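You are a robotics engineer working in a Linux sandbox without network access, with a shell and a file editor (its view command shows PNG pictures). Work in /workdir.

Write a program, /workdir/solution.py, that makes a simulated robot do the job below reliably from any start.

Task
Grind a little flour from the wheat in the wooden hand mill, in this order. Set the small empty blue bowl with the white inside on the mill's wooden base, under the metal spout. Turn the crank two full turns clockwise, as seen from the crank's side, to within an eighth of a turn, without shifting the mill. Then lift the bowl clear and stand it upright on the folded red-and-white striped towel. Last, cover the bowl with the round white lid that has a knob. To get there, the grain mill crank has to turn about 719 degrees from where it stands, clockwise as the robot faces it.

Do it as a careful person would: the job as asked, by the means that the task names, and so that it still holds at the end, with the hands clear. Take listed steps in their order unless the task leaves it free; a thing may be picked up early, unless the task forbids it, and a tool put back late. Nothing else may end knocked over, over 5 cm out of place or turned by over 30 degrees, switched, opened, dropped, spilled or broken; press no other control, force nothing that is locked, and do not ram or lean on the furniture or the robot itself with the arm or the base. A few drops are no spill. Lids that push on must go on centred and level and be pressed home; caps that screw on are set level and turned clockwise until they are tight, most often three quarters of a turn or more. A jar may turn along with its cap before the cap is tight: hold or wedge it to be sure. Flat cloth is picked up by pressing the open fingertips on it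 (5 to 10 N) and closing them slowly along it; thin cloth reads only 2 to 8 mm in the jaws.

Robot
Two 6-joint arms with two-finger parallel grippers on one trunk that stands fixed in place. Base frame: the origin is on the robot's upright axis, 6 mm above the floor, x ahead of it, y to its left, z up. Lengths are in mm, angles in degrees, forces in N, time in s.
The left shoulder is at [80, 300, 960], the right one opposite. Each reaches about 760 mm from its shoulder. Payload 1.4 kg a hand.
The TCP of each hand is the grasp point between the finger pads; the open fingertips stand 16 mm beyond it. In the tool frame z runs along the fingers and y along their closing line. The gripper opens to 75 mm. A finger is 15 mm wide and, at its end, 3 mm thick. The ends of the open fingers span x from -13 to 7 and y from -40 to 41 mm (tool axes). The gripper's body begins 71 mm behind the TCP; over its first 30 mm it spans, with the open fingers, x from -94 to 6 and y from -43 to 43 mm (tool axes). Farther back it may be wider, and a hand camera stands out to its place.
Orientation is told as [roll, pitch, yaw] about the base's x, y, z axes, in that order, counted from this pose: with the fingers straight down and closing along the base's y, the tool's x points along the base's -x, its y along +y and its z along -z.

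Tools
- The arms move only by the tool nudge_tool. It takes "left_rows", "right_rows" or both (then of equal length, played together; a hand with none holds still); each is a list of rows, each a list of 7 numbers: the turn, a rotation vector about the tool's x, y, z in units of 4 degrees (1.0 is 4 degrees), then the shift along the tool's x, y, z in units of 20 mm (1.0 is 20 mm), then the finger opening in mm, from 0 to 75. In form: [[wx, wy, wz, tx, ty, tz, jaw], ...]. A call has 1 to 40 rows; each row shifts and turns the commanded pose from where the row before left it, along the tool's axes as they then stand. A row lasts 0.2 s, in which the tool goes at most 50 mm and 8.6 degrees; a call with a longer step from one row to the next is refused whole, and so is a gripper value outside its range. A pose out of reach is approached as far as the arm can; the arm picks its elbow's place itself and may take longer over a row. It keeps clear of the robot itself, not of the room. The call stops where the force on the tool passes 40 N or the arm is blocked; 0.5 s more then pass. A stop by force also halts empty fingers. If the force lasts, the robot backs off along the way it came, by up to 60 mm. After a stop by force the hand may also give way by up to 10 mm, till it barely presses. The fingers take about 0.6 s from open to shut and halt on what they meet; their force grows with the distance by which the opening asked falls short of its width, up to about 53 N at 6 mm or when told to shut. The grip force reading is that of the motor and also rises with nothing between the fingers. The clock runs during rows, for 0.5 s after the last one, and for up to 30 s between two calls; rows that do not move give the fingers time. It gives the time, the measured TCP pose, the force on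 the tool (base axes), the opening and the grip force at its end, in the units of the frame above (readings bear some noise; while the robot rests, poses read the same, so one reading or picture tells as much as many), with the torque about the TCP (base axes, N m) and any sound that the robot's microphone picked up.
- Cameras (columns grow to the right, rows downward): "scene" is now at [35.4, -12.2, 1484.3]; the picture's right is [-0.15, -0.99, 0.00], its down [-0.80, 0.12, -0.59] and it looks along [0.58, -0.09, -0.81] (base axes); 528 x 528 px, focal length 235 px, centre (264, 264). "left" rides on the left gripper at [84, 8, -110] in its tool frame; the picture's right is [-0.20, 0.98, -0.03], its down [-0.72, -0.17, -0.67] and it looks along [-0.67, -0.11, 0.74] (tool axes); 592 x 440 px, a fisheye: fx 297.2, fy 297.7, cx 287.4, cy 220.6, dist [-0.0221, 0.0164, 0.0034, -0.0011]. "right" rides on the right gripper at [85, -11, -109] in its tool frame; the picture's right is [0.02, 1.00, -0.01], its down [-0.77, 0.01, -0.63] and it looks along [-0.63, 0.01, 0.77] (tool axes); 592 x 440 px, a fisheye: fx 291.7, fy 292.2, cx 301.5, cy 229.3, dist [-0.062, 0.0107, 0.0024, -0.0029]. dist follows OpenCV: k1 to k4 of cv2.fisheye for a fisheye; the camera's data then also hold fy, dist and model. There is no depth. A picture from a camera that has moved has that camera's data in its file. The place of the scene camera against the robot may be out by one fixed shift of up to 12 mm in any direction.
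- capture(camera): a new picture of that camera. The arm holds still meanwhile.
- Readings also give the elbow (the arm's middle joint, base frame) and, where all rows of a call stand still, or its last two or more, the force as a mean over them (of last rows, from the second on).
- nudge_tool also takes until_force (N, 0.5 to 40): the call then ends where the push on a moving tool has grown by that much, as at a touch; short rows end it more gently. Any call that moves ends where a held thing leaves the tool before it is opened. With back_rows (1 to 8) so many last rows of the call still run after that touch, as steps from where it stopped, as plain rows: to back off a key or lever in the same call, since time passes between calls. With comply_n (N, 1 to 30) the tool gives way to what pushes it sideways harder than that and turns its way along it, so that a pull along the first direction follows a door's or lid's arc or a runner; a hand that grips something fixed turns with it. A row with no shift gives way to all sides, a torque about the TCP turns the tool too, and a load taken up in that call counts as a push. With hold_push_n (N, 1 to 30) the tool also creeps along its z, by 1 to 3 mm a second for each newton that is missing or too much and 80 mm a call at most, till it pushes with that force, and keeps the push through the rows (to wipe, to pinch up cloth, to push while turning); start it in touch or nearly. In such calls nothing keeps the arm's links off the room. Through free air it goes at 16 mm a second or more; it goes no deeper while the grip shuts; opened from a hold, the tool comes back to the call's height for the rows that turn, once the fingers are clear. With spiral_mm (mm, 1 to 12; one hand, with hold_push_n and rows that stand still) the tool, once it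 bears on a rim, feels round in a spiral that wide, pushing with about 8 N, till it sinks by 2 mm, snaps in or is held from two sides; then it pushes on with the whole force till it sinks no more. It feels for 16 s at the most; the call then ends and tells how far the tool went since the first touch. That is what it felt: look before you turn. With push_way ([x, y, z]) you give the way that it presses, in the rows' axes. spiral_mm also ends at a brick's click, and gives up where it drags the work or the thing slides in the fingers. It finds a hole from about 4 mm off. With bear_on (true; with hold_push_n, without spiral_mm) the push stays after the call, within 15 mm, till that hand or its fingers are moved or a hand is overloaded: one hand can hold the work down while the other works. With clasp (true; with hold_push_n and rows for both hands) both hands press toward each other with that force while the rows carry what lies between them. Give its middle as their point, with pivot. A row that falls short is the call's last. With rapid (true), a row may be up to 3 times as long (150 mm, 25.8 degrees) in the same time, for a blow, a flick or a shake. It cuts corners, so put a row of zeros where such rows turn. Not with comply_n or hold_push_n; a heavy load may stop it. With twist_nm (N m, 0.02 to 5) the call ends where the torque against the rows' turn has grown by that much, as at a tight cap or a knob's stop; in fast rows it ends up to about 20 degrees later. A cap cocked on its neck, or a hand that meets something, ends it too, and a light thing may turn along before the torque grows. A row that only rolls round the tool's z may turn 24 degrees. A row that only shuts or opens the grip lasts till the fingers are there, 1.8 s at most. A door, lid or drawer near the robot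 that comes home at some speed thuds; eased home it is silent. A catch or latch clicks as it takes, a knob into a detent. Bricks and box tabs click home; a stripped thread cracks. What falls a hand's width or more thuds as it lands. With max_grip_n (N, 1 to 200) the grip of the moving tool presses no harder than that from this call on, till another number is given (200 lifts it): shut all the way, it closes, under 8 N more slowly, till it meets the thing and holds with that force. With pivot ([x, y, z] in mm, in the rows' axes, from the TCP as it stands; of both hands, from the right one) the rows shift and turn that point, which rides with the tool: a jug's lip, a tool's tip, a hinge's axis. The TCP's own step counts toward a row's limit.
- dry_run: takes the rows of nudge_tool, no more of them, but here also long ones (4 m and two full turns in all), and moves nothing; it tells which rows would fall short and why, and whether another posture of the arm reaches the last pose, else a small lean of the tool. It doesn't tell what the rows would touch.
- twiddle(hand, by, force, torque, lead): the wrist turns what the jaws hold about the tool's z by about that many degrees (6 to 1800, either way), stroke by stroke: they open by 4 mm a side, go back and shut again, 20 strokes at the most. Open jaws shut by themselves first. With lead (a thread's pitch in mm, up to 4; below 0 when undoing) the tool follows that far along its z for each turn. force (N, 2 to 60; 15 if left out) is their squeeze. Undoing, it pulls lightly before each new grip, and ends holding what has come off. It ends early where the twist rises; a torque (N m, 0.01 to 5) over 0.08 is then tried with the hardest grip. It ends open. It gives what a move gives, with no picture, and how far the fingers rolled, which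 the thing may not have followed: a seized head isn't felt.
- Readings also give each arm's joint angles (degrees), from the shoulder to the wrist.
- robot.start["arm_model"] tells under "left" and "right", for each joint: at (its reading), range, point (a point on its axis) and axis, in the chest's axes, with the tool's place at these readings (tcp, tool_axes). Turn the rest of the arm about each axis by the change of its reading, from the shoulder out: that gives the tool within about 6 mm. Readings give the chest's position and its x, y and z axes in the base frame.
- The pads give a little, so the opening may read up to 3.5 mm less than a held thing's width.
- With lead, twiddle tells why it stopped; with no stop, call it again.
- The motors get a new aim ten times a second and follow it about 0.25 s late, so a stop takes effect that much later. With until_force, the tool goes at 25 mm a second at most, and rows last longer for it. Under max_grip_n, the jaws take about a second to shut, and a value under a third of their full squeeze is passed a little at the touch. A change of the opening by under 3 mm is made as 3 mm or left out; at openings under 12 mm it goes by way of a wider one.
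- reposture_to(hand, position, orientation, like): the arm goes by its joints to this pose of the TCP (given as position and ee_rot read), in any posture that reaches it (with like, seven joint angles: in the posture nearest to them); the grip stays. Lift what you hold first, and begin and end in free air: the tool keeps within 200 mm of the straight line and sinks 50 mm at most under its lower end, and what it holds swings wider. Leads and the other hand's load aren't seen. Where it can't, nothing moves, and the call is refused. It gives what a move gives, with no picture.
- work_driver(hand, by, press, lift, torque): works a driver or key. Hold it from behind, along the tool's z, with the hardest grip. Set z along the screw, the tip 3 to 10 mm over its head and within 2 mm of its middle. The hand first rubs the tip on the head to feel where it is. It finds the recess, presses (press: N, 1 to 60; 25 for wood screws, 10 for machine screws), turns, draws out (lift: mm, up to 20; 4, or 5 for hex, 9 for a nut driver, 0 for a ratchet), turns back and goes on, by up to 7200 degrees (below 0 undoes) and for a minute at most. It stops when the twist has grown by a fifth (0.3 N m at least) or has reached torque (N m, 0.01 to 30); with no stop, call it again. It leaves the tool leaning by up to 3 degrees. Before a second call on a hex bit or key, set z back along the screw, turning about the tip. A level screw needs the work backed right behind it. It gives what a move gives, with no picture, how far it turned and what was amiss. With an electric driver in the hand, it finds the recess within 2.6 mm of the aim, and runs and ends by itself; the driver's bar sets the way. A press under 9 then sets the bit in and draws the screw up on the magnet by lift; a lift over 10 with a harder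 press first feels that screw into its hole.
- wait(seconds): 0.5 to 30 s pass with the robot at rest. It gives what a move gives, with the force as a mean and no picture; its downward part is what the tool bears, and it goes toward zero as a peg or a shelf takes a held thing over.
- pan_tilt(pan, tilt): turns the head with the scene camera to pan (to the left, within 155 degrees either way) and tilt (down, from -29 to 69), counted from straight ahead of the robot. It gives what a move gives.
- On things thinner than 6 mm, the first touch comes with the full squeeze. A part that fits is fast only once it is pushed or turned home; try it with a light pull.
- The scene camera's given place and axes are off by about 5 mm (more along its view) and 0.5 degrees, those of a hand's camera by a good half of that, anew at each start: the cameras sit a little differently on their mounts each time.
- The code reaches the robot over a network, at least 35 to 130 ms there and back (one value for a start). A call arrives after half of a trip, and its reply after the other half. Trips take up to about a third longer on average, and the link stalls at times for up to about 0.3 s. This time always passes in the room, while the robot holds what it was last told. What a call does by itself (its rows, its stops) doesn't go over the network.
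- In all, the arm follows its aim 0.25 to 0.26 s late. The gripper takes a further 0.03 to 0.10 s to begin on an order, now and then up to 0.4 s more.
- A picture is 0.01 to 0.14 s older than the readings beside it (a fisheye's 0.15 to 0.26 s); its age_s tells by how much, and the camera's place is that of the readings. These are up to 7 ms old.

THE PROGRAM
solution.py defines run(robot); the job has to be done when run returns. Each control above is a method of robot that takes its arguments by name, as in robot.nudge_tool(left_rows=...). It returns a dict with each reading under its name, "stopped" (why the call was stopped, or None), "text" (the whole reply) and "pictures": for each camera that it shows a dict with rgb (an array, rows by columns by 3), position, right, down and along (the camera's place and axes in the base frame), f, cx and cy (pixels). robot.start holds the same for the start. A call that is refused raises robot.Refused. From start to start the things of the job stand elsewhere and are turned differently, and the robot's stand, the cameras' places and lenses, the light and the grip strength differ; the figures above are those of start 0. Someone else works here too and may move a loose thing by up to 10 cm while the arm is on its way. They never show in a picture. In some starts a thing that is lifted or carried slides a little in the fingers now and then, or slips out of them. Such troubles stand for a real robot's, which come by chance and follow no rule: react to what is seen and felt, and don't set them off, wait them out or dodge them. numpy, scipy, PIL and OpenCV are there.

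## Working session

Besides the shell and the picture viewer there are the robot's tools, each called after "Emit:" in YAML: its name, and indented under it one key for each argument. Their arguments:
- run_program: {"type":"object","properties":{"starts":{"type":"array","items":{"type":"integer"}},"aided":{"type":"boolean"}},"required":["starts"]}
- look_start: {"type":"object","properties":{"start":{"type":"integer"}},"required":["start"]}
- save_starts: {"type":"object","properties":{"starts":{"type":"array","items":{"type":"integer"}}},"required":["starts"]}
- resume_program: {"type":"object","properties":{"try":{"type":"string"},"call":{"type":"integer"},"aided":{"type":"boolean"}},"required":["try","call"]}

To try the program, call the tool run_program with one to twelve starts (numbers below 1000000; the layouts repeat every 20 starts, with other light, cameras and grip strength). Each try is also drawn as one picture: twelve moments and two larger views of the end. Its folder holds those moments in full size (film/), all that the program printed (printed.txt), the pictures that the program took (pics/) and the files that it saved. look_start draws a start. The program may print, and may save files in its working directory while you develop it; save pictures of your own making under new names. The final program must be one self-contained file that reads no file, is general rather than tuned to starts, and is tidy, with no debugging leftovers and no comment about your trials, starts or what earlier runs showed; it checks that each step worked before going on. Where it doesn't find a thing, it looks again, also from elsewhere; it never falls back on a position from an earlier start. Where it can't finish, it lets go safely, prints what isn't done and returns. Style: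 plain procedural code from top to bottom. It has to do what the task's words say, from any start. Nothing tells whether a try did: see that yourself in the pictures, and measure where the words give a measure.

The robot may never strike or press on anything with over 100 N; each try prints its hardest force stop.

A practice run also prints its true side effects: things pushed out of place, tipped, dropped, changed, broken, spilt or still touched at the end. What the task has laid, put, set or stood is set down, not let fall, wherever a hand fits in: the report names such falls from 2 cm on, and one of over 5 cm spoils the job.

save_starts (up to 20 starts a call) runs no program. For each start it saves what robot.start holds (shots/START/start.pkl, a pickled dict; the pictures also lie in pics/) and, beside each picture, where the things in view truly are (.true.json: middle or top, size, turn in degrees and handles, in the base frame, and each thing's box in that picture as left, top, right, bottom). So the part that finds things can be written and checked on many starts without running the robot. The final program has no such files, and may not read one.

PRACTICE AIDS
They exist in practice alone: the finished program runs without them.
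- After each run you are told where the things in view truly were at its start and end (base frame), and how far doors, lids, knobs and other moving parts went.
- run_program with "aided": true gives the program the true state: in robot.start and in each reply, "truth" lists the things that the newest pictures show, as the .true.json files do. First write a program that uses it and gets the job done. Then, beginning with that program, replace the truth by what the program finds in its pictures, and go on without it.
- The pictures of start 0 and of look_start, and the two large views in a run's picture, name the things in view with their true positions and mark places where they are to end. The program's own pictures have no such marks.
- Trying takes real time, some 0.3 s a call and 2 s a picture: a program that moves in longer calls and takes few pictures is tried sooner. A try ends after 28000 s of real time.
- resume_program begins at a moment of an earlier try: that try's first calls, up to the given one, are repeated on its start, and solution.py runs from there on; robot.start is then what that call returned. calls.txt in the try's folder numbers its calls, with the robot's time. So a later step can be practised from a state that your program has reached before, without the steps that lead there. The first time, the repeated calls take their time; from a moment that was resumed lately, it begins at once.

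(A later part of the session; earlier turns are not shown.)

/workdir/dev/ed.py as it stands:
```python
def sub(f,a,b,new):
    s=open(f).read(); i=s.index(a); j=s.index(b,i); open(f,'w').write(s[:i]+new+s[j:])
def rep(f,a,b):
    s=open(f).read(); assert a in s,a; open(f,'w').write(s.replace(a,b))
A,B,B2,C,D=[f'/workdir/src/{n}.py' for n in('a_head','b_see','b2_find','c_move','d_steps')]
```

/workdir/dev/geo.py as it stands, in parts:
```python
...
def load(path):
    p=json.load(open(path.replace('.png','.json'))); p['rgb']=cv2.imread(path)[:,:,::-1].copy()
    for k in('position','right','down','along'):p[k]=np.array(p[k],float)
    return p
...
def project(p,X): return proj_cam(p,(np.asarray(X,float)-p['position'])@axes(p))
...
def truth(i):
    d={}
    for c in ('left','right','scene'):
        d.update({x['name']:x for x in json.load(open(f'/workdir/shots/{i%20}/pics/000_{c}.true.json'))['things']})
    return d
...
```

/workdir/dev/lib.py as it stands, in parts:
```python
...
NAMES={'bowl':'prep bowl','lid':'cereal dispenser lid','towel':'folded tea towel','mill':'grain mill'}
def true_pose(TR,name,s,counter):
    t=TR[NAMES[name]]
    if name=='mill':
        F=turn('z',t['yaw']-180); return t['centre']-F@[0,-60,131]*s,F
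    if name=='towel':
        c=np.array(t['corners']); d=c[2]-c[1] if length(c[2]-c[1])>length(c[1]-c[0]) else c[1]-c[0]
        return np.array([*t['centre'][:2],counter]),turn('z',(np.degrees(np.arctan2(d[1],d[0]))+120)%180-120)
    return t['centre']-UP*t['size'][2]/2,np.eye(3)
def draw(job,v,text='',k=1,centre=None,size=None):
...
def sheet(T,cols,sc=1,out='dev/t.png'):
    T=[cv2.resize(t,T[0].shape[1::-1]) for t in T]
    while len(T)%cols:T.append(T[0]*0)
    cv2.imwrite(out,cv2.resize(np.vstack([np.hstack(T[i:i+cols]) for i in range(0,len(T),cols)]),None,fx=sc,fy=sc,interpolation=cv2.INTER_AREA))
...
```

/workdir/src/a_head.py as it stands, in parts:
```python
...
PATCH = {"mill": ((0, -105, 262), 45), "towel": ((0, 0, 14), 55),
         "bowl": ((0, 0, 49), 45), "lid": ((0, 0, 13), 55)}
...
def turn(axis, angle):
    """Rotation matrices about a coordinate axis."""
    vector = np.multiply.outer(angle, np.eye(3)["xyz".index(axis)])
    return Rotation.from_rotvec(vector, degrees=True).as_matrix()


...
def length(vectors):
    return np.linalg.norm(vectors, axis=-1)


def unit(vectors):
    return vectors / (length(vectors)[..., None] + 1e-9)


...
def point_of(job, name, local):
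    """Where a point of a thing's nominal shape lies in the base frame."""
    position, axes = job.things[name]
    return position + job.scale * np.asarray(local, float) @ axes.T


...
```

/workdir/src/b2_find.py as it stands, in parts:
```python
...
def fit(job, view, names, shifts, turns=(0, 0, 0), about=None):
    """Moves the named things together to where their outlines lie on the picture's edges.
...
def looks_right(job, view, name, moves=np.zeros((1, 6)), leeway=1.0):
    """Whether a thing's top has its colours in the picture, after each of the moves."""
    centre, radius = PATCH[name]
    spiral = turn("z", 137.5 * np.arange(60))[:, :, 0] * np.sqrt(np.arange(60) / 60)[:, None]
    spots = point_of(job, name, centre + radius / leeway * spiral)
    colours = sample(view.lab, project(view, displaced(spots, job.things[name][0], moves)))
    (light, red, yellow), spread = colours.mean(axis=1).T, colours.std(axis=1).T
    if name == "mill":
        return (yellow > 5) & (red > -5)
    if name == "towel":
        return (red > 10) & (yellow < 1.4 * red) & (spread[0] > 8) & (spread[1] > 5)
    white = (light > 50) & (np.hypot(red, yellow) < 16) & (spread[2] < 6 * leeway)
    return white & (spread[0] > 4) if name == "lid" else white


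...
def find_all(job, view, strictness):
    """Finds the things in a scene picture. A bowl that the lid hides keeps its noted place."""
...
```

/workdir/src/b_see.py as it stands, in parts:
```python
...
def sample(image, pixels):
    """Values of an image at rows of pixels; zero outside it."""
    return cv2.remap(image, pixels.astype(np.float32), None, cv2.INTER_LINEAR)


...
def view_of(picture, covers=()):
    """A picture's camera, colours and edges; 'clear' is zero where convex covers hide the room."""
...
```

Emit:
run_program:
  starts: [1200,2301,3402,4503,5604,6705,7806]

```text
start 1200: the program ran to its end; ended at 371 s after 176 calls; force stops 0; side effects: none; picture: runs/014_start1200/film.png
truly, at the start (base frame, mm): prep bowl middle [455.0, -54.0, 859.0], turned 75.0 degrees; grain mill's tray top [567.0, -159.0, 858.0], turned 177.0 degrees; grain mill crank middle [464.0, -310.0, 972.0], turned to 0.7 degrees (shut 0.0, open 360.0); folded tea towel middle [604.0, 2.0, 842.0]; cereal dispenser lid middle [484.0, 170.0, 855.0], turned 4.0 degrees; rolling pin middle [420.0, -289.0, 682.0], turned -92.0 degrees; grain mill middle [564.0, -214.0, 956.0], turned 177.0 degrees; baking tool drawer middle [587.0, 210.0, 677.0], slid to 0.0 (shut 0.0, open 373.0); orange half middle [703.0, 382.0, 857.0], turned 108.0 degrees; side plate middle [715.0, 347.0, 845.0], turned 108.0 degrees; rolling pin drawer middle [524.0, -433.0, 676.0], slid to 39.4 (shut 0.0, open 373.0); orange half middle [726.0, 313.0, 857.0], turned 108.0 degrees; juice glass middle [700.0, 166.0, 874.0], turned 136.0 degrees; cutting board middle [557.0, -240.0, 665.0], turned -93.0 degrees; walnut middle [769.0, 70.0, 853.0], turned -133.0 degrees
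truly, at the end (base frame, mm): prep bowl middle [611.0, 6.0, 868.0], turned 70.0 degrees; grain mill's tray top [567.0, -159.0, 858.0], turned 177.0 degrees; grain mill crank middle [464.0, -310.0, 975.0], turned to 716.7 degrees (shut 0.0, open 360.0); folded tea towel middle [604.0, 2.0, 842.0]; cereal dispenser lid middle [613.0, 2.0, 912.0], turned -9.0 degrees; grain mill middle [564.0, -214.0, 956.0], turned 177.0 degrees
truly, parts that move: grain mill crank turns from 0 (shut) to 360 (open) degrees: 0.7 at the start, 0.7 to 716.7 on the way, 716.7 at the end; baking tool drawer slides from 0 (shut) to 373 (open) mm: 0 at the start, 0 to 0 on the way, 0 at the end; rolling pin drawer slides from 0 (shut) to 373 (open) mm: 39.4 at the start, 39.4 to 39.4 on the way, 39.4 at the end; cookie cutter drawer slides from 0 (shut) to 373 (open) mm: 55.5 at the start, 55.5 to 55.5 on the way, 55.5 at the end
The flour is ground, and the bowl stands covered on the towel.

start 2301: the program ran to its end; ended at 396 s after 181 calls; force stops 0; side effects: none; picture: runs/014_start2301/film.png
truly, at the start (base frame, mm): prep bowl middle [434.0, -500.0, 983.0], turned 32.0 degrees; grain mill crank middle [240.0, -675.0, 1111.0], turned to 0.6 degrees (shut 0.0, open 360.0); folded tea towel middle [610.0, -564.0, 965.0]; cereal dispenser lid middle [520.0, -384.0, 980.0], turned 44.0 degrees; baking tool drawer middle [666.0, -351.0, 779.0], slid to 0.0 (shut 0.0, open 420.0)
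truly, at the end (base frame, mm): prep bowl middle [616.0, -561.0, 994.0], turned 49.0 degrees; grain mill's tray top [446.0, -664.0, 982.0], turned 124.0 degrees; grain mill crank middle [240.0, -675.0, 1114.0], turned to 717.3 degrees (shut 0.0, open 360.0); folded tea towel middle [610.0, -564.0, 964.0]; cereal dispenser lid middle [613.0, -560.0, 1043.0], turned 35.0 degrees
truly, parts that move: grain mill crank turns from 0 (shut) to 360 (open) degrees: 0.6 at the start, -0.3 to 717.3 on the way, 717.3 at the end; baking tool drawer slides from 0 (shut) to 420 (open) mm: 0 at the start, 0 to 0 on the way, 0 at the end; rolling pin drawer slides from 0 (shut) to 420 (open) mm: 0 at the start, 0 to 0 on the way, 0 at the end
The flour is ground, and the bowl stands covered on the towel.

start 3402: the program ran to its end; ended at 370 s after 178 calls; force stops 0; side effects: none; picture: runs/014_start3402/film.png
truly, at the start (base frame, mm): prep bowl middle [510.0, 27.0, 872.0], turned 106.0 degrees; grain mill's tray top [646.0, -53.0, 871.0], turned 176.0 degrees; grain mill crank middle [541.0, -204.0, 986.0], turned to 0.7 degrees (shut 0.0, open 360.0); folded tea towel middle [660.0, 119.0, 856.0]; cereal dispenser lid middle [585.0, 257.0, 869.0], turned 97.0 degrees; rolling pin middle [510.0, -312.0, 695.0], turned -84.0 degrees; grain mill middle [642.0, -109.0, 970.0], turned 176.0 degrees; baking tool drawer middle [611.0, 210.0, 690.0], slid to 0.0 (shut 0.0, open 374.0); juice glass middle [704.0, 297.0, 893.0], turned 119.0 degrees; cutting board middle [638.0, -243.0, 678.0], turned -85.0 degrees; rolling pin drawer middle [634.0, -439.0, 689.0], slid to 48.7 (shut 0.0, open 374.0); orange half middle [762.0, 420.0, 871.0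], turned 110.0 degrees; side plate middle [750.0, 452.0, 858.0], turned 110.0 degrees; orange half middle [738.0, 484.0, 871.0], turned 110.0 degrees; walnut middle [804.0, 183.0, 867.0], turned -66.0 degrees; walnut middle [823.0, 209.0, 867.0], turned 174.0 degrees
truly, at the end (base frame, mm): prep bowl middle [665.0, 119.0, 882.0], turned 115.0 degrees; grain mill's tray top [646.0, -53.0, 871.0], turned 176.0 degrees; grain mill crank middle [541.0, -204.0, 990.0], turned to 716.0 degrees (shut 0.0, open 360.0); folded tea towel middle [660.0, 119.0, 855.0]; cereal dispenser lid middle [662.0, 120.0, 926.0], turned 83.0 degrees
truly, parts that move: grain mill crank turns from 0 (shut) to 360 (open) degrees: 0.7 at the start, 0.7 to 716 on the way, 716 at the end; baking tool drawer slides from 0 (shut) to 374 (open) mm: 0 at the start, 0 to 0 on the way, 0 at the end; rolling pin drawer slides from 0 (shut) to 374 (open) mm: 48.7 at the start, 48.7 to 48.7 on the way, 48.7 at the end; cookie cutter drawer slides from 0 (shut) to 374 (open) mm: 71.4 at the start, 71.4 to 71.4 on the way, 71.4 at the end
The flour is ground, and the bowl stands covered on the towel.

start 4503: the program ran to its end; ended at 412 s after 189 calls; force stops 0; side effects: none; picture: runs/014_start4503/film.png
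truly, at the start (base frame, mm): prep bowl middle [587.0, -130.0, 881.0], turned 104.0 degrees; grain mill's tray top [692.0, -227.0, 880.0], turned -165.0 degrees; grain mill crank middle [643.0, -406.0, 997.0], turned to 0.6 degrees (shut 0.0, open 360.0); folded tea towel middle [735.0, -56.0, 864.0]; cereal dispenser lid middle [581.0, 1.0, 878.0], turned 93.0 degrees; spatula middle [599.0, 348.0, 683.0], turned 6.0 degrees; spatula middle [605.0, 287.0, 683.0], turned 6.0 degrees; pastry brush middle [599.0, 230.0, 684.0], turned 5.0 degrees; whisk middle [633.0, 176.0, 703.0], turned 5.0 degrees; grain mill middle [707.0, -281.0, 980.0], turned -165.0 degrees; baking tool drawer middle [639.0, 178.0, 697.0], slid to 35.4 (shut 0.0, open 379.0); orange half middle [756.0, 330.0, 881.0], turned 148.0 degrees; wooden spoon middle [642.0, 118.0, 683.0], turned 6.0 degrees; side plate middle [786.0, 310.0, 866.0], turned 147.0 degrees; juice glass middle [770.0, 155.0, 903.0], turned 122.0 degrees; orange half middle [814.0, 292.0, 880.0], turned 147.0 degrees
truly, at the end (base frame, mm): prep bowl middle [732.0, -61.0, 890.0], turned 128.0 degrees; grain mill's tray top [692.0, -227.0, 880.0], turned -165.0 degrees; grain mill crank middle [643.0, -405.0, 1008.0], turned to 707.3 degrees (shut 0.0, open 360.0); folded tea towel middle [736.0, -56.0, 864.0]; cereal dispenser lid middle [733.0, -63.0, 935.0], turned 87.0 degrees
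truly, parts that move: grain mill crank turns from 0 (shut) to 360 (open) degrees: 0.6 at the start, 0.6 to 707.3 on the way, 707.3 at the end; baking tool drawer slides from 0 (shut) to 379 (open) mm: 35.4 at the start, 35.4 to 35.4 on the way, 35.4 at the end; rolling pin drawer slides from 0 (shut) to 379 (open) mm: 0 at the start, 0 to 0 on the way, 0 at the end; thermometer button slides from 0 (shut) to 3 (open) mm: -0 at the start, -0 to -0 on the way, -0 at the end
The flour is ground, and the bowl stands covered on the towel.

start 5604: the program ran to its end; ended at 413 s after 197 calls; force stops 0; side effects: none; picture: runs/014_start5604/film.png
truly, at the start (base frame, mm): prep bowl middle [533.0, 205.0, 874.0], turned 93.0 degrees; grain mill's tray top [631.0, 97.0, 873.0], turned -167.0 degrees; grain mill crank middle [576.0, -80.0, 990.0], turned to 0.7 degrees (shut 0.0, open 360.0); folded tea towel middle [685.0, 268.0, 858.0]; cereal dispenser lid middle [526.0, 431.0, 871.0], turned 66.0 degrees; juice glass middle [699.0, 442.0, 893.0], turned 128.0 degrees; rolling pin drawer middle [662.0, -167.0, 689.0], slid to 0.0 (shut 0.0, open 378.0); baking tool drawer middle [635.0, 486.0, 690.0], slid to 0.0 (shut 0.0, open 378.0); grain mill middle [644.0, 43.0, 973.0], turned -167.0 degrees; walnut middle [824.0, 358.0, 869.0], turned -118.0 degrees; walnut middle [842.0, 331.0, 869.0], turned 2.0 degrees; nut bowl middle [841.0, 349.0, 870.0], turned 152.0 degrees
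truly, at the end (base frame, mm): prep bowl middle [695.0, 268.0, 884.0], turned 111.0 degrees; grain mill's tray top [631.0, 97.0, 873.0], turned -167.0 degrees; grain mill crank middle [575.0, -79.0, 998.0], turned to 711.1 degrees (shut 0.0, open 360.0); folded tea towel middle [686.0, 268.0, 857.0]; cereal dispenser lid middle [698.0, 266.0, 928.0], turned 49.0 degrees
truly, parts that move: grain mill crank turns from 0 (shut) to 360 (open) degrees: 0.7 at the start, 0.7 to 711.1 on the way, 711.1 at the end; rolling pin drawer slides from 0 (shut) to 378 (open) mm: 0 at the start, 0 to 0 on the way, 0 at the end; baking tool drawer slides from 0 (shut) to 378 (open) mm: 0 at the start, 0 to 0 on the way, 0 at the end; cookie cutter drawer slides from 0 (shut) to 378 (open) mm: 0 at the start, 0 to 0 on the way, 0 at the end
The left arm stopped: stopped in row 5 (left hand): the held thing left the tool; the commanded pose is now the measured one
The flour is ground, and the bowl stands covered on the towel.

start 6705: the program ran to its end; ended at 52 s after 17 calls; force stops 0; side effects: none; picture: runs/014_start6705/film.png
truly, at the start (base frame, mm): prep bowl middle [431.0, 240.0, 984.0], turned -1.0 degrees; grain mill's tray top [559.0, 66.0, 983.0], turned -164.0 degrees; grain mill crank middle [504.0, -137.0, 1114.0], turned to 0.6 degrees (shut 0.0, open 360.0); folded tea towel middle [615.0, 251.0, 965.0]; cereal dispenser lid middle [513.0, 453.0, 980.0], turned 47.0 degrees; rolling pin drawer middle [626.0, -229.0, 774.0], slid to 0.0 (shut 0.0, open 428.0); whisk middle [503.0, 501.0, 782.0], turned 5.0 degrees; baking tool drawer middle [510.0, 503.0, 776.0], slid to 45.6 (shut 0.0, open 428.0); pastry brush middle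 [466.0, 562.0, 761.0], turned 5.0 degrees; wooden spoon middle [513.0, 436.0, 760.0], turned 6.0 degrees; spatula middle [473.0, 626.0, 761.0], turned 6.0 degrees; grain mill middle [577.0, 5.0, 1095.0], turned -164.0 degrees; spatula middle [466.0, 696.0, 761.0], turned 6.0 degrees
truly, at the end (base frame, mm): prep bowl middle [431.0, 240.0, 984.0], turned -1.0 degrees; grain mill's tray top [559.0, 66.0, 983.0], turned -164.0 degrees; grain mill crank middle [504.0, -137.0, 1114.0], turned to 0.6 degrees (shut 0.0, open 360.0); folded tea towel middle [615.0, 251.0, 965.0]; cereal dispenser lid middle [513.0, 453.0, 980.0], turned 47.0 degrees; whisk middle [503.0, 501.0, 782.0], turned 5.0 degrees; wooden spoon middle [513.0, 436.0, 760.0], turned 6.0 degrees; baking tool drawer middle [510.0, 503.0, 776.0], slid to 45.6 (shut 0.0, open 428.0); grain mill middle [577.0, 5.0, 1095.0], turned -164.0 degrees; pastry brush middle [466.0, 562.0, 761.0], turned 5.0 degrees
truly, parts that move: grain mill crank turns from 0 (shut) to 360 (open) degrees: 0.6 at the start, 0.6 to 0.6 on the way, 0.6 at the end; rolling pin drawer slides from 0 (shut) to 428 (open) mm: 0 at the start, 0 to 0 on the way, 0 at the end; baking tool drawer slides from 0 (shut) to 428 (open) mm: 45.6 at the start, 45.6 to 45.6 on the way, 45.6 at the end
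Not done: nothing was begun, as not all of mill, bowl, towel and lid were found.

start 7806: the program ran to its end; ended at 423 s after 201 calls; force stops 0; side effects: none; picture: runs/014_start7806/film.png
truly, at the start (base frame, mm): prep bowl middle [592.0, 205.0, 932.0], turned 82.0 degrees; grain mill's tray top [715.0, 88.0, 931.0], turned 171.0 degrees; grain mill crank middle [587.0, -63.0, 1056.0], turned to 0.6 degrees (shut 0.0, open 360.0); folded tea towel middle [767.0, 249.0, 914.0]; cereal dispenser lid middle [593.0, 372.0, 928.0], turned 71.0 degrees; rolling pin drawer middle [680.0, -322.0, 734.0], slid to 0.0 (shut 0.0, open 405.0); whisk middle [692.0, 378.0, 741.0], turned -5.0 degrees; wooden spoon middle [689.0, 316.0, 720.0], turned -4.0 degrees; baking tool drawer middle [698.0, 379.0, 735.0], slid to 43.1 (shut 0.0, open 405.0); pastry brush middle [667.0, 442.0, 722.0], turned -6.0 degrees; spatula middle [685.0, 500.0, 721.0], turned -4.0 degrees; probe thermometer middle [787.0, -463.0, 915.0], turned 68.0 degrees; thermometer button middle [755.0, -541.0, 925.0], slid to -0.0 (shut 0.0, open 3.0); grain mill middle [705.0, 29.0, 1038.0], turned 171.0 degrees; spatula middle [690.0, 566.0, 721.0], turned -5.0 degrees
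truly, at the end (base frame, mm): prep bowl middle [761.0, 246.0, 942.0], turned 110.0 degrees; grain mill's tray top [715.0, 88.0, 931.0], turned 171.0 degrees; grain mill crank middle [587.0, -62.0, 1068.0], turned to 706.8 degrees (shut 0.0, open 360.0); folded tea towel middle [767.0, 249.0, 914.0]; cereal dispenser lid middle [760.0, 246.0, 990.0], turned 61.0 degrees
truly, parts that move: grain mill crank turns from 0 (shut) to 360 (open) degrees: 0.6 at the start, 0.6 to 706.8 on the way, 706.8 at the end; rolling pin drawer slides from 0 (shut) to 405 (open) mm: 0 at the start, 0 to 0 on the way, 0 at the end; baking tool drawer slides from 0 (shut) to 405 (open) mm: 43.1 at the start, 43.1 to 43.1 on the way, 43.1 at the end; thermometer button slides from 0 (shut) to 3 (open) mm: -0 at the start, -0 to -0 on the way, -0 at the end
The flour is ground, and the bowl stands covered on the towel.
```

```bash
cd /workdir && cat > dev/first.py <<'E'
exec(open('dev/lib.py').read())
import json
def picture(f):
    p=json.load(open(f[:-4]+'.json')); p['rgb']=cv2.imread(f)[...,::-1].copy(); return p
_b=best_of
def best_of(job,view,name,poses,searched=True):
    r=[_b(job,view,name,[p],searched) for p in poses]
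    print('  ',name,searched,[(round(float(q),2),(p if P is None else P)[0].round().tolist()) for (q,P),p in zip(r,poses)])
    return max(r+[(0.0,None)],key=itemgetter(0))
job=SimpleNamespace(things={},crank=0.,scale=1.,counter=910.,random=np.random.default_rng(0)); T=[]
for k,f in enumerate(sorted(glob.glob(f'runs/{sys.argv[1]}/pics/*scene.png'))[1:1+int(sys.argv[2])]):
    v=view_of(picture(f)); print(f,find_all(job,v,1-.1*k),job.scale,job.crank); T.append(draw(job,v))
sheet(T,2,1,'dev/t.jpg')
E
cat runs/014_start6705/pics/000_scene.json | head -c 500; python dev/first.py 014_start6705 2
```

```text
{"position": [49.5, 19.9, 1507.5], "right": [0.2034, -0.9791, 0.0], "down": [-0.6199, -0.1288, -0.774], "along": [0.7578, 0.1574, -0.6332], "f": 202.2, "cx": 264.0, "cy": 264.0, "age_s": 0.043}   mill True [(0.0, [531.0, 70.0, 979.0]), (0.0, [588.0, 65.0, 934.0]), (0.0, [573.0, 75.0, 979.0]), (0.0, [631.0, 44.0, 885.0]), (0.0, [501.0, 87.0, 1022.0])]
runs/014_start6705/pics/006_scene.png False 1.0 0.0
   mill True [(0.0, [553.0, 65.0, 979.0]), (0.0, [511.0, 64.0, 979.0]), (0.0, [595.0, 67.0, 934.0]), (0.0, [468.0, 80.0, 1022.0]), (0.0, [637.0, 56.0, 885.0])]
runs/014_start6705/pics/011_scene.png False 1.0 0.0
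```

View /workdir/dev/t.jpg

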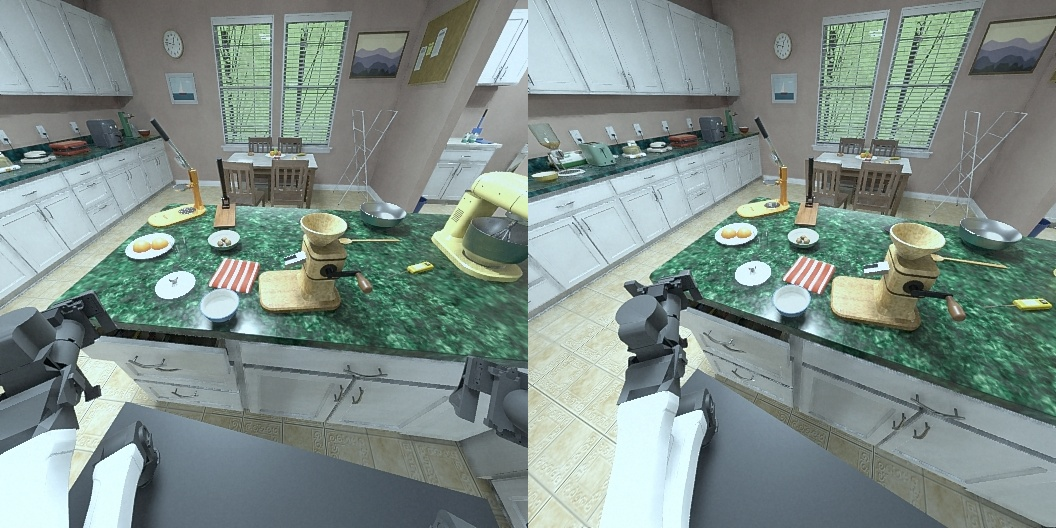

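Emit:
save_starts:
  starts: [6705,200,201,202,203,204,206,207,208,209,210,211,212,213,214,215,216,217,218,219]

```text
shots/6705: start.pkl, pics/000_scene.true.json, pics/000_right.true.json, pics/000_left.true.json
shots/200: start.pkl, pics/000_scene.true.json, pics/000_right.true.json, pics/000_left.true.json
shots/201: start.pkl, pics/000_scene.true.json, pics/000_right.true.json, pics/000_left.true.json
shots/202: start.pkl, pics/000_scene.true.json, pics/000_right.true.json, pics/000_left.true.json
shots/203: start.pkl, pics/000_scene.true.json, pics/000_right.true.json, pics/000_left.true.json
shots/204: start.pkl, pics/000_scene.true.json, pics/000_right.true.json, pics/000_left.true.json
shots/206: start.pkl, pics/000_scene.true.json, pics/000_right.true.json, pics/000_left.true.json
shots/207: start.pkl, pics/000_scene.true.json, pics/000_right.true.json, pics/000_left.true.json
shots/208: start.pkl, pics/000_scene.true.json, pics/000_right.true.json, pics/000_left.true.json
shots/209: start.pkl, pics/000_scene.true.json, pics/000_right.true.json, pics/000_left.true.json
shots/210: start.pkl, pics/000_scene.true.json, pics/000_right.true.json, pics/000_left.true.json
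shots/211: start.pkl, pics/000_scene.true.json, pics/000_right.true.json, pics/000_left.true.json
shots/212: start.pkl, pics/000_scene.true.json, pics/000_right.true.json, pics/000_left.true.json
shots/213: start.pkl, pics/000_scene.true.json, pics/000_right.true.json, pics/000_left.true.json
shots/214: start.pkl, pics/000_scene.true.json, pics/000_right.true.json, pics/000_left.true.json
shots/215: start.pkl, pics/000_scene.true.json, pics/000_right.true.json, pics/000_left.true.json
shots/216: start.pkl, pics/000_scene.true.json, pics/000_right.true.json, pics/000_left.true.json
shots/217: start.pkl, pics/000_scene.true.json, pics/000_right.true.json, pics/000_left.true.json
shots/218: start.pkl, pics/000_scene.true.json, pics/000_right.true.json, pics/000_left.true.json
shots/219: start.pkl, pics/000_scene.true.json, pics/000_right.true.json, pics/000_left.true.json
```

```bash
cd /workdir && cat dev/geo.py | head -30; ls shots/200 shots/200/pics
```

```text
import numpy as np, cv2, json
from scipy.spatial.transform import Rotation as Rot
def load(path):
    p=json.load(open(path.replace('.png','.json'))); p['rgb']=cv2.imread(path)[:,:,::-1].copy()
    for k in('position','right','down','along'):p[k]=np.array(p[k],float)
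    return p
def axes(p):
    u,_,v=np.linalg.svd(np.array([p['right'],p['down'],p['along']],float).T); return u@v
def proj_cam(p,c):
    if p.get('model')=='fisheye':
        r=np.hypot(c[...,0],c[...,1])+1e-9; th=np.arctan2(r,c[...,2]); k=p['dist']; t2=np.minimum(th,1.5)**2
        s=th*(1+t2*(k[0]+t2*(k[1]+t2*(k[2]+t2*k[3]))))/r
    else: s=1/np.maximum(c[...,2],1e-6)
    return np.stack([p['cx']+p['f']*s*c[...,0],p['cy']+p.get('fy',p['f'])*s*c[...,1]],-1)
def project(p,X): return proj_cam(p,(np.asarray(X,float)-p['position'])@axes(p))
def ray_cam(p,uv):
    uv=np.asarray(uv,float); x=(uv[...,0]-p['cx'])/p['f']; y=(uv[...,1]-p['cy'])/p.get('fy',p['f'])
    if p.get('model')=='fisheye':
        d=np.hypot(x,y)+1e-9; th=d.copy(); k=p['dist']
        for _ in range(12):
            t2=th**2; th=d/(1+t2*(k[0]+t2*(k[1]+t2*(k[2]+t2*k[3]))))
        return np.stack([x/d*np.sin(th),y/d*np.sin(th),np.cos(th)],-1)
    v=np.stack([x,y,np.ones_like(x)],-1); return v/np.linalg.norm(v,axis=-1,keepdims=True)
def ray(p,uv): return ray_cam(p,uv)@axes(p).T
def on_plane(p,uv,z):
    d=ray(p,uv); return p['position']+d*((z-p['position'][2])/d[...,2])[...,None]
def truth(i):
    d={}
    for c in ('left','right','scene'):
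        d.update({x['name']:x for x in json.load(open(f'/workdir/shots/{i%20}/pics/000_{c}.true.json'))['things']})
shots/200:
pics
start.pkl

shots/200/pics:
000_left.json
000_left.png
000_left.true.json
000_right.json
000_right.png
000_right.true.json
000_scene.json
000_scene.png
000_scene.true.json
```

Emit:
save_starts:
  starts: [220,222,223,224,225,226,227,229,232,237,238,239,240,242,243,244,245,246,247,249]

```text
shots/220: start.pkl, pics/000_scene.true.json, pics/000_right.true.json, pics/000_left.true.json
shots/222: start.pkl, pics/000_scene.true.json, pics/000_right.true.json, pics/000_left.true.json
shots/223: start.pkl, pics/000_scene.true.json, pics/000_right.true.json, pics/000_left.true.json
shots/224: start.pkl, pics/000_scene.true.json, pics/000_right.true.json, pics/000_left.true.json
shots/225: start.pkl, pics/000_scene.true.json, pics/000_right.true.json, pics/000_left.true.json
shots/226: start.pkl, pics/000_scene.true.json, pics/000_right.true.json, pics/000_left.true.json
shots/227: start.pkl, pics/000_scene.true.json, pics/000_right.true.json, pics/000_left.true.json
shots/229: start.pkl, pics/000_scene.true.json, pics/000_right.true.json, pics/000_left.true.json
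shots/232: start.pkl, pics/000_scene.true.json, pics/000_right.true.json, pics/000_left.true.json
shots/237: start.pkl, pics/000_scene.true.json, pics/000_right.true.json, pics/000_left.true.json
shots/238: start.pkl, pics/000_scene.true.json, pics/000_right.true.json, pics/000_left.true.json
shots/239: start.pkl, pics/000_scene.true.json, pics/000_right.true.json, pics/000_left.true.json
shots/240: start.pkl, pics/000_scene.true.json, pics/000_right.true.json, pics/000_left.true.json
shots/242: start.pkl, pics/000_scene.true.json, pics/000_right.true.json, pics/000_left.true.json
shots/243: start.pkl, pics/000_scene.true.json, pics/000_right.true.json, pics/000_left.true.json
shots/244: start.pkl, pics/000_scene.true.json, pics/000_right.true.json, pics/000_left.true.json
shots/245: start.pkl, pics/000_scene.true.json, pics/000_right.true.json, pics/000_left.true.json
shots/246: start.pkl, pics/000_scene.true.json, pics/000_right.true.json, pics/000_left.true.json
shots/247: start.pkl, pics/000_scene.true.json, pics/000_right.true.json, pics/000_left.true.json
shots/249: start.pkl, pics/000_scene.true.json, pics/000_right.true.json, pics/000_left.true.json
```

Emit:
save_starts:
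  starts: [252,257,258,259,260,262,263,264,265,266,267,269,272,277,278,279,230,234,250,254]

```text
shots/252: start.pkl, pics/000_scene.true.json, pics/000_right.true.json, pics/000_left.true.json
shots/257: start.pkl, pics/000_scene.true.json, pics/000_right.true.json, pics/000_left.true.json
shots/258: start.pkl, pics/000_scene.true.json, pics/000_right.true.json, pics/000_left.true.json
shots/259: start.pkl, pics/000_scene.true.json, pics/000_right.true.json, pics/000_left.true.json
shots/260: start.pkl, pics/000_scene.true.json, pics/000_right.true.json, pics/000_left.true.json
shots/262: start.pkl, pics/000_scene.true.json, pics/000_right.true.json, pics/000_left.true.json
shots/263: start.pkl, pics/000_scene.true.json, pics/000_right.true.json, pics/000_left.true.json
shots/264: start.pkl, pics/000_scene.true.json, pics/000_right.true.json, pics/000_left.true.json
shots/265: start.pkl, pics/000_scene.true.json, pics/000_right.true.json, pics/000_left.true.json
shots/266: start.pkl, pics/000_scene.true.json, pics/000_right.true.json, pics/000_left.true.json
shots/267: start.pkl, pics/000_scene.true.json, pics/000_right.true.json, pics/000_left.true.json
shots/269: start.pkl, pics/000_scene.true.json, pics/000_right.true.json, pics/000_left.true.json
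shots/272: start.pkl, pics/000_scene.true.json, pics/000_right.true.json, pics/000_left.true.json
shots/277: start.pkl, pics/000_scene.true.json, pics/000_right.true.json, pics/000_left.true.json
shots/278: start.pkl, pics/000_scene.true.json, pics/000_right.true.json, pics/000_left.true.json
shots/279: start.pkl, pics/000_scene.true.json, pics/000_right.true.json, pics/000_left.true.json
shots/230: start.pkl, pics/000_scene.true.json, pics/000_right.true.json, pics/000_left.true.json
shots/234: start.pkl, pics/000_scene.true.json, pics/000_right.true.json, pics/000_left.true.json
shots/250: start.pkl, pics/000_scene.true.json, pics/000_right.true.json, pics/000_left.true.json
shots/254: start.pkl, pics/000_scene.true.json, pics/000_right.true.json, pics/000_left.true.json
```

```bash
cd /workdir && cat > dev/cast.py <<'E'
exec(open('dev/lib.py').read())
import geo
spiral = turn("z", 137.5 * np.arange(60))[:, :, 0] * np.sqrt(np.arange(60) / 60)[:, None]
rows={n:[] for n in PATCH}
def add(tag,job,v):
    lab=v.lab.reshape(-1,3); bright=lab[(lab[:,0]>45)&(lab[:,0]<92)]; w=np.median(bright,0)
    for n in PATCH:
        if n not in job.things: continue
        c,r=PATCH[n]; col=sample(v.lab,project(v,point_of(job,n,c+r*spiral)[None]))[0]; rows[n].append([tag,*col.mean(0),*col.std(0),*w])
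def quick(I):
    st=pickle.load(open(f'shots/{I}/start.pkl','rb')); v=view_of(st['pictures']['scene']); T=geo.truth(I)
    z=T['prep bowl']['foot_top_z'][0]; job=SimpleNamespace(things={},scale=(z+6)/916,counter=z,random=np.random.default_rng(0))
    for n in NAMES:
        if NAMES[n] in T: job.things[n]=true_pose(T,n,job.scale,z)
    q={n:fit(job,v,[n],(10,10,6),(0,0,2)) for n in list(job.things)}
    return job,q
try: F=pickle.load(open('dev/cast.pkl','rb'))
except FileNotFoundError: F={}
for I in sorted(map(int,[d.split('/')[1] for d in glob.glob('shots/*')])):
    if I not in F: F[I]=quick(I)
    job,q=copy.deepcopy(F[I]); job.things={n:p for n,p in job.things.items() if q[n]>{'mill':.75,'lid':1.15}.get(n,1.0)}
    add(I,job,view_of(pickle.load(open(f'shots/{I}/start.pkl','rb'))['pictures']['scene']))
pickle.dump(F,open('dev/cast.pkl','wb'))
for n,r in rows.items():
    r=np.array(r); print(n,len(r),'cols: L a b sL sa sb | white L a b'); print(' min',r.min(0)[1:],r[r.argmin(0),0][1:].astype(int)); print(' med',np.median(r,0)[1:]); print(' max',r.max(0)[1:],r[r.argmax(0),0][1:].astype(int))
    d=r[:,2:4]-r[:,8:10]; print(' rel a,b min',d.min(0),'max',d.max(0),'std',d.std(0),'raw std',r[:,2:4].std(0))
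    print(' 6705',r[r[:,0]==6705][:,1:])
E
python dev/cast.py
```

```text
mill 69 cols: L a b sL sa sb | white L a b
 min [36.3 -6.4 18.   4.6  0.6  0.8 55.2 -6.1 -1.2] [ 250  264  277  239  257  279  220  264 6705]
 med [54.9  6.7 30.   8.7  1.5  1.6 60.7 -0.   9.1]
 max [71.  20.1 39.8 14.1  5.1  3.3 70.   8.2 21. ] [ 225  212    6 6705 6705  202  225  220   19]
 rel a,b min [-1.   6.5] max [15.1 34.5] std [3.1 5.5] raw std [4.9 5.3]
 6705 [[69.6 -6.3 26.8 14.1  5.1  2.8 59.2 -5.3 -1.2]]
towel 78 cols: L a b sL sa sb | white L a b
 min [47.  14.5 -1.  14.7  9.   3.3 55.2 -6.1 -1.2] [   3 6705  277  210  246  277  220  264 6705]
 med [64.9 26.8 13.5 20.1 14.9  8.2 60.4  0.3  9.6]
 max [78.9 36.2 27.6 25.2 24.2 14.3 71.   9.9 23.6] [232 202 258 227 240 265   9 249 213]
 rel a,b min [ 16.8 -10. ] max [37.3 15.4] std [4.5 5.9] raw std [4.6 5.7]
 6705 [[73.  14.5  9.7 16.1 11.8 10.3 59.2 -5.3 -1.2]]
bowl 73 cols: L a b sL sa sb | white L a b
 min [61.  -9.8 -5.6  1.   0.3  0.4 55.2 -6.1 -1.2] [ 257  208 6705  230    3  230  220  264 6705]
 med [83.6 -1.3  4.2  8.1  0.8  1.7 60.4  0.6  9.5]
 max [99.2  7.8 12.5 11.5  3.5  4.6 71.   8.2 23.6] [230 220 245  12 264 245   9 220 213]
 rel a,b min [ -7.  -19.3] max [ 1.4 -0.4] std [1.6 3.6] raw std [3.6 4.1]
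 6705 [[85.5 -7.8 -5.6  5.4  0.3  1.2 59.2 -5.3 -1.2]]
lid 46 cols: L a b sL sa sb | white L a b
 min [75.4 -8.4 -8.1  6.   0.2  0.2 55.2 -5.3 -1.2] [ 242  223    5  200  216  216  220  223 6705]
 med [90.6 -0.2  0.1 12.2  0.8  1.  60.3  1.6 11.7]
 max [97.1  6.9  8.3 17.6  2.4  3.5 71.   9.9 23.6] [260 203 202 242   7 245   9 249 213]
 rel a,b min [ -7.5 -21.3] max [ 3.3 -4. ] std [2.5 3.6] raw std [3.4 3.5]
 6705 [[91.7 -8.4 -7.3 10.9  0.8  0.5 59.2 -5.3 -1.2]]
```

```bash
cd /workdir && cat > /tmp/e.py <<'E'
exec(open('dev/ed.py').read())
rep(B2,'(yellow > 5) & (red > -5)','(yellow > 5) & (red > -6 - 0.4 * yellow)')
rep(B2,'(red > 10) & (yellow < 1.4 * red) & (spread[0] > 8) & (spread[1] > 5)','(red > 6) & (yellow < red + 18) & (spread[0] > 8) & (spread[1] > 5)')
rep(B2,'(light > 50) & (np.hypot(red, yellow) < 16) & (spread[2] < 6 * leeway)','(light > 45) & (np.hypot(red, yellow) < 21) & (spread[2] < 7 * leeway)')
rep(B2,'(spread[0] > 4)','(spread[0] > 3)')
E
python /tmp/e.py; cat > dev/finds.py <<'E'
exec(open('dev/lib.py').read())
import geo
_b=best_of; Q={}
def best_of(job,view,name,poses,searched=True):
    r=[_b(job,view,name,[p],searched) for p in poses]+[(0.0,None)]; b=max(r,key=itemgetter(0))
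    if searched: Q[name]=(b[0],max([q for q,P in r if P is None or length(np.cross(unit(P[0]-view.eye),b[1][0]-view.eye))>30]),[x is b for x in r].index(True))
    return b
_f=fit
def fit(job,view,names,*a):
    q=_f(job,view,names,*a)
    if names==['crank']: Q['crank']=max(q,Q.get('crank',0))
    return q
for I in map(int,sys.argv[1:]):
    st=pickle.load(open(f'shots/{I}/start.pkl','rb')); v=view_of(st['pictures']['scene']); T=geo.truth(I); z=T['prep bowl']['foot_top_z'][0]; Q.clear()
    job=SimpleNamespace(things={},crank=0.,scale=1.,counter=910.,random=np.random.default_rng(0)); ok=find_all(job,v,1)
    e={n:length(job.things[n][0]-true_pose(T,n,(z+6)/916,z)[0]) if n in job.things and NAMES[n] in T else -1 for n in NAMES}
    print(I,'ok' if ok else 'FAIL','WRONG' if max(e.values())>28 else '',f's{100*(job.scale-(z+6)/916):+.1f} c{job.crank:.0f} {Q.get("crank",0):.2f}',*[f'{n[0]} {Q[n][0]:.2f}/{Q[n][1]:.2f}#{Q[n][2]} {e[n]:.0f}' for n in NAMES if n in Q],flush=True)
E
export OMP_NUM_THREADS=1 OPENBLAS_NUM_THREADS=1; ls shots | sort -n | xargs -n 4 -P 2 python dev/finds.py > /tmp/finds.txt 2>&1; sort -n /tmp/finds.txt
```

```text
Still running in the background as job /tmp/bash_jobs.1000/d81bace86781 (pid 6269).
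```

```bash
cat /tmp/bash_jobs.1000/d81bace86781/stdout
```

```text
0 FAIL  s+0.3 c0 0.27 m 0.86/0.00#0 20
1 FAIL  s+0.4 c-0 0.96 l 0.67/0.00#2 -1 m 0.85/0.00#4 -1
2 ok  s+0.6 c-1 0.89 b 1.32/0.40#0 9 l 1.18/0.94#3 13 t 1.32/0.73#3 14 m 0.93/0.00#2 11
3 ok  s-0.1 c-4 0.52 b 1.19/0.53#1 12 l 1.56/1.12#1 12 t 1.13/0.50#0 11 m 0.81/0.00#1 17
4 FAIL  s+0.2 c-1 0.95 l 0.63/0.56#2 -1 m 0.96/0.00#3 13
5 ok  s+0.8 c-1 0.89 b 1.20/0.71#1 8 l 1.44/0.62#1 10 t 1.18/0.63#0 9 m 0.84/0.00#2 9
6 ok WRONG s+0.4 c-0 0.69 b 1.12/0.41#0 9 l 1.14/0.61#0 395 t 1.19/1.14#3 11 m 0.97/0.00#4 11
7 ok  s-0.1 c-1 0.57 b 1.18/0.38#2 14 l 1.39/0.68#3 16 t 1.41/0.56#4 19 m 0.97/0.00#1 22
8 FAIL  s+0.3 c-2 1.04 l 0.76/0.67#3 -1 m 0.95/0.00#0 8
9 FAIL  s+4.7 c0 0.00 m 0.39/0.32#3 -1
10 ok  s+0.2 c1 0.82 b 1.44/0.64#1 12 l 1.51/1.04#1 13 t 1.35/0.69#0 12 m 0.98/0.00#0 11
11 ok WRONG s+0.2 c-1 1.06 b 1.11/0.57#1 18 l 1.42/0.66#1 23 t 1.36/0.62#0 29 m 0.75/0.00#0 23
12 FAIL  s+0.7 c-0 0.75 l 0.53/0.47#2 -1 m 0.99/0.00#1 5
13 FAIL  s+0.5 c0 0.27 m 0.73/0.34#2 13
14 FAIL  s+0.5 c0 0.94 l 0.96/0.00#2 -1 m 1.01/0.00#0 7
15 ok  s-0.1 c-0 0.96 b 1.35/0.58#0 7 l 1.42/0.71#1 6 t 1.43/1.29#0 6 m 1.00/0.00#0 7
16 FAIL  s+5.0 c0 0.00 m 0.37/0.33#0 -1
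17 ok WRONG s+0.7 c-0 0.88 b 1.18/0.64#0 9 l 1.12/0.75#1 375 t 1.26/1.02#3 16 m 0.94/0.00#4 13
18 FAIL  s+0.7 c-1 0.97 l 0.79/0.65#1 -1 m 1.07/0.00#2 13
19 ok  s+0.7 c-0 1.17 b 1.24/0.52#1 13 l 1.37/0.76#2 19 t 1.44/0.91#0 19 m 1.00/0.00#0 16
200 FAIL  s+1.3 c0 0.36 m 0.95/0.00#4 17
201 FAIL  s-0.1 c1 0.86 l 1.00/1.00#0 -1 m 0.80/0.00#0 -1
202 ok WRONG s-0.4 c-2 1.10 b 1.29/0.77#0 12 l 1.18/1.16#1 284 t 1.47/0.51#1 10 m 0.98/0.00#0 15
203 FAIL  s-0.1 c0 0.55 m 0.95/0.00#2 18
204 FAIL  s+0.9 c-2 0.93 l 0.66/0.53#3 -1 m 0.98/0.00#3 16
206 ok WRONG s+0.5 c1 0.63 b 1.15/0.43#0 10 l 1.16/0.61#1 375 t 1.26/1.12#2 9 m 0.89/0.00#4 4
207 ok  s+0.4 c0 0.61 b 1.29/0.69#0 10 l 1.45/0.73#3 13 t 1.35/0.63#4 14 m 0.92/0.00#1 7
208 FAIL  s+0.4 c-2 1.04 l 0.57/0.33#2 -1 m 0.91/0.00#0 6
209 FAIL  s+4.7 c0 0.00 m 0.29/0.28#4 -1
210 ok  s+0.8 c2 0.81 b 1.19/0.68#0 25 l 1.40/1.00#1 27 t 1.42/0.47#1 27 m 0.95/0.00#0 24
211 ok  s+0.6 c-1 0.91 b 1.24/0.00#1 6 l 1.45/0.67#1 11 t 1.26/0.53#3 11 m 0.76/0.00#3 13
212 FAIL  s+0.8 c-1 0.83 l 0.52/0.46#2 -1 m 1.04/0.00#2 11
213 FAIL  s+0.5 c0 0.17 m 0.66/0.00#0 8
214 FAIL  s+0.4 c-1 0.85 l 0.87/0.52#3 -1 m 0.93/0.00#0 14
215 ok  s+0.3 c-0 0.87 b 1.34/0.56#0 4 l 1.43/0.75#2 5 t 1.34/1.17#4 5 m 0.95/0.00#0 5
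216 FAIL  s+5.0 c0 0.00 m 0.34/0.31#4 -1
217 ok WRONG s+0.0 c1 0.80 b 1.01/0.71#0 12 l 1.13/0.82#1 363 t 1.23/1.00#0 19 m 0.90/0.00#0 18
218 FAIL  s+0.1 c0 0.95 l 0.61/0.00#1 -1 m 1.06/0.42#0 10
219 ok  s-0.2 c-0 1.08 b 1.27/0.68#1 8 l 1.46/0.60#3 9 t 1.38/0.63#0 9 m 0.98/0.00#3 9
220 FAIL  s-0.4 c0 0.25 m 0.87/0.00#0 15
222 ok  s-0.7 c-0 0.91 b 1.30/0.62#0 15 l 1.21/0.85#3 17 t 1.38/0.68#1 19 m 0.87/0.00#0 17
223 ok  s+0.3 c-4 0.62 b 1.30/0.68#1 12 l 1.57/1.18#1 14 t 1.25/0.61#2 17 m 0.75/0.00#1 20
224 FAIL  s+0.5 c-1 0.98 l 1.05/0.71#0 -1 m 1.02/0.00#0 11
225 ok  s+0.8 c-0 1.04 b 1.20/0.62#1 8 l 1.41/0.00#2 9 t 1.34/0.74#2 9 m 1.09/0.00#0 9
226 FAIL  s+0.6 c0 0.67 l 0.81/0.00#2 -1 m 0.94/0.00#3 6
227 ok  s+0.4 c1 0.63 b 1.28/0.00#2 6 l 1.45/0.73#0 8 t 1.38/0.62#2 9 m 1.03/0.00#1 13
229 FAIL  s+4.7 c0 0.00 m 0.39/0.33#0 -1
230 ok  s+0.1 c1 0.81 b 1.22/0.43#0 14 l 1.48/0.00#3 18 t 1.39/0.00#0 12 m 1.01/0.00#1 9
232 FAIL  s+0.2 c-1 0.82 l 0.65/0.00#3 -1 m 0.94/0.00#4 10
234 FAIL  s+0.2 c-1 0.99 l 0.93/0.57#3 -1 m 1.01/0.00#1 12
237 ok WRONG s+1.1 c-0 0.88 b 1.27/0.74#0 10 l 1.20/0.74#0 353 t 1.26/1.05#1 10 m 0.98/0.00#1 6
238 FAIL  s+0.3 c-0 0.93 l 0.88/0.83#1 -1 m 0.99/0.00#4 7
239 ok  s+0.7 c-0 1.00 b 1.06/0.46#1 14 l 1.51/0.66#0 15 t 1.26/0.68#0 22 m 1.01/0.00#2 18
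240 FAIL  s+0.3 c0 0.32 m 0.91/0.00#0 8
242 ok  s+0.1 c-1 0.86 b 1.36/0.75#0 4 l 1.22/1.20#4 4 t 1.26/0.00#0 4 m 0.91/0.00#4 6
243 FAIL  s+0.6 c0 0.49 m 0.81/0.00#0 16
244 ok WRONG s+0.6 c-1 1.02 b 1.11/0.66#0 12 l 1.21/0.64#1 346 t 1.31/0.93#0 11 m 0.99/0.00#0 9
245 ok  s+0.9 c-0 1.00 b 1.17/0.66#1 13 l 1.46/0.70#0 14 t 1.26/0.91#0 13 m 1.01/0.00#0 13
246 ok WRONG s-0.1 c1 0.69 b 1.12/0.40#0 8 l 1.12/0.78#4 388 t 1.28/1.02#0 9 m 0.98/0.00#4 7
247 ok  s-0.0 c-0 0.59 b 1.17/0.76#2 5 l 1.44/1.15#3 9 t 1.34/0.62#0 9 m 0.93/0.00#1 12
249 FAIL  s+4.7 c0 0.00 m 0.35/0.28#2 -1
250 ok  s+0.2 c1 0.83 b 1.14/0.72#1 10 l 1.47/1.03#0 12 t 1.35/0.71#0 12 m 0.96/0.00#4 10
252 FAIL  s+0.1 c-1 0.77 l 0.63/0.45#2 -1 m 0.99/0.00#3 5
254 FAIL  s+0.4 c-1 1.00 l 0.98/0.63#3 -1 m 1.01/0.00#3 7
257 FAIL  s+1.1 c2 0.72 l 0.97/0.70#1 -1 m 0.82/0.00#1 14
258 FAIL  s-0.2 c-0 1.04 l 0.94/0.69#2 -1 m 1.04/0.00#4 13
259 ok  s+0.3 c0 0.97 b 1.17/0.73#1 3 l 1.51/1.06#1 6 t 1.26/0.87#1 5 m 0.88/0.00#0 5
260 FAIL  s+0.1 c0 0.29 m 0.96/0.00#0 17
262 ok  s+0.1 c-0 0.81 b 1.17/0.58#0 2 l 1.24/1.07#3 5 t 1.25/0.00#2 6 m 0.84/0.00#3 4
263 ok  s+0.3 c-3 0.63 b 1.28/0.42#0 11 l 1.52/0.78#1 8 t 1.27/0.66#0 11 m 0.79/0.00#0 15
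264 FAIL  s+0.7 c-0 0.83 l 0.69/0.68#2 -1 m 1.01/0.00#3 13
265 ok  s+0.8 c0 1.01 b 1.32/0.57#0 11 l 1.43/0.89#3 13 t 1.34/0.82#1 13 m 1.10/0.00#0 11
266 ok WRONG s-0.1 c1 0.75 b 1.19/0.48#0 4 l 1.15/0.91#4 386 t 1.25/1.08#0 8 m 0.97/0.00#4 5
267 ok  s-0.9 c0 0.64 b 1.26/0.73#0 15 l 1.34/0.86#0 18 t 1.36/0.60#4 21 m 0.99/0.00#2 13
269 FAIL  s+4.7 c0 0.00 m 0.29/0.28#0 -1
272 FAIL  s+0.4 c-0 0.81 l 1.03/0.54#1 -1 m 0.92/0.00#1 8
277 FAIL  s-0.1 c-0 0.74 l 1.07/0.74#0 -1 m 0.83/0.00#0 13
278 FAIL  s+0.4 c0 0.96 l 0.78/0.76#4 -1 m 1.10/0.00#0 9
279 ok  s+0.1 c-0 1.02 b 1.20/0.64#1 6 l 1.47/0.67#1 9 t 1.19/0.73#0 13 m 0.99/0.00#0 9
6705 ok  s+0.6 c-2 0.95 b 1.22/0.81#1 8 l 1.38/0.56#0 8 t 1.24/0.00#4 7 m 0.88/0.00#1 4
```

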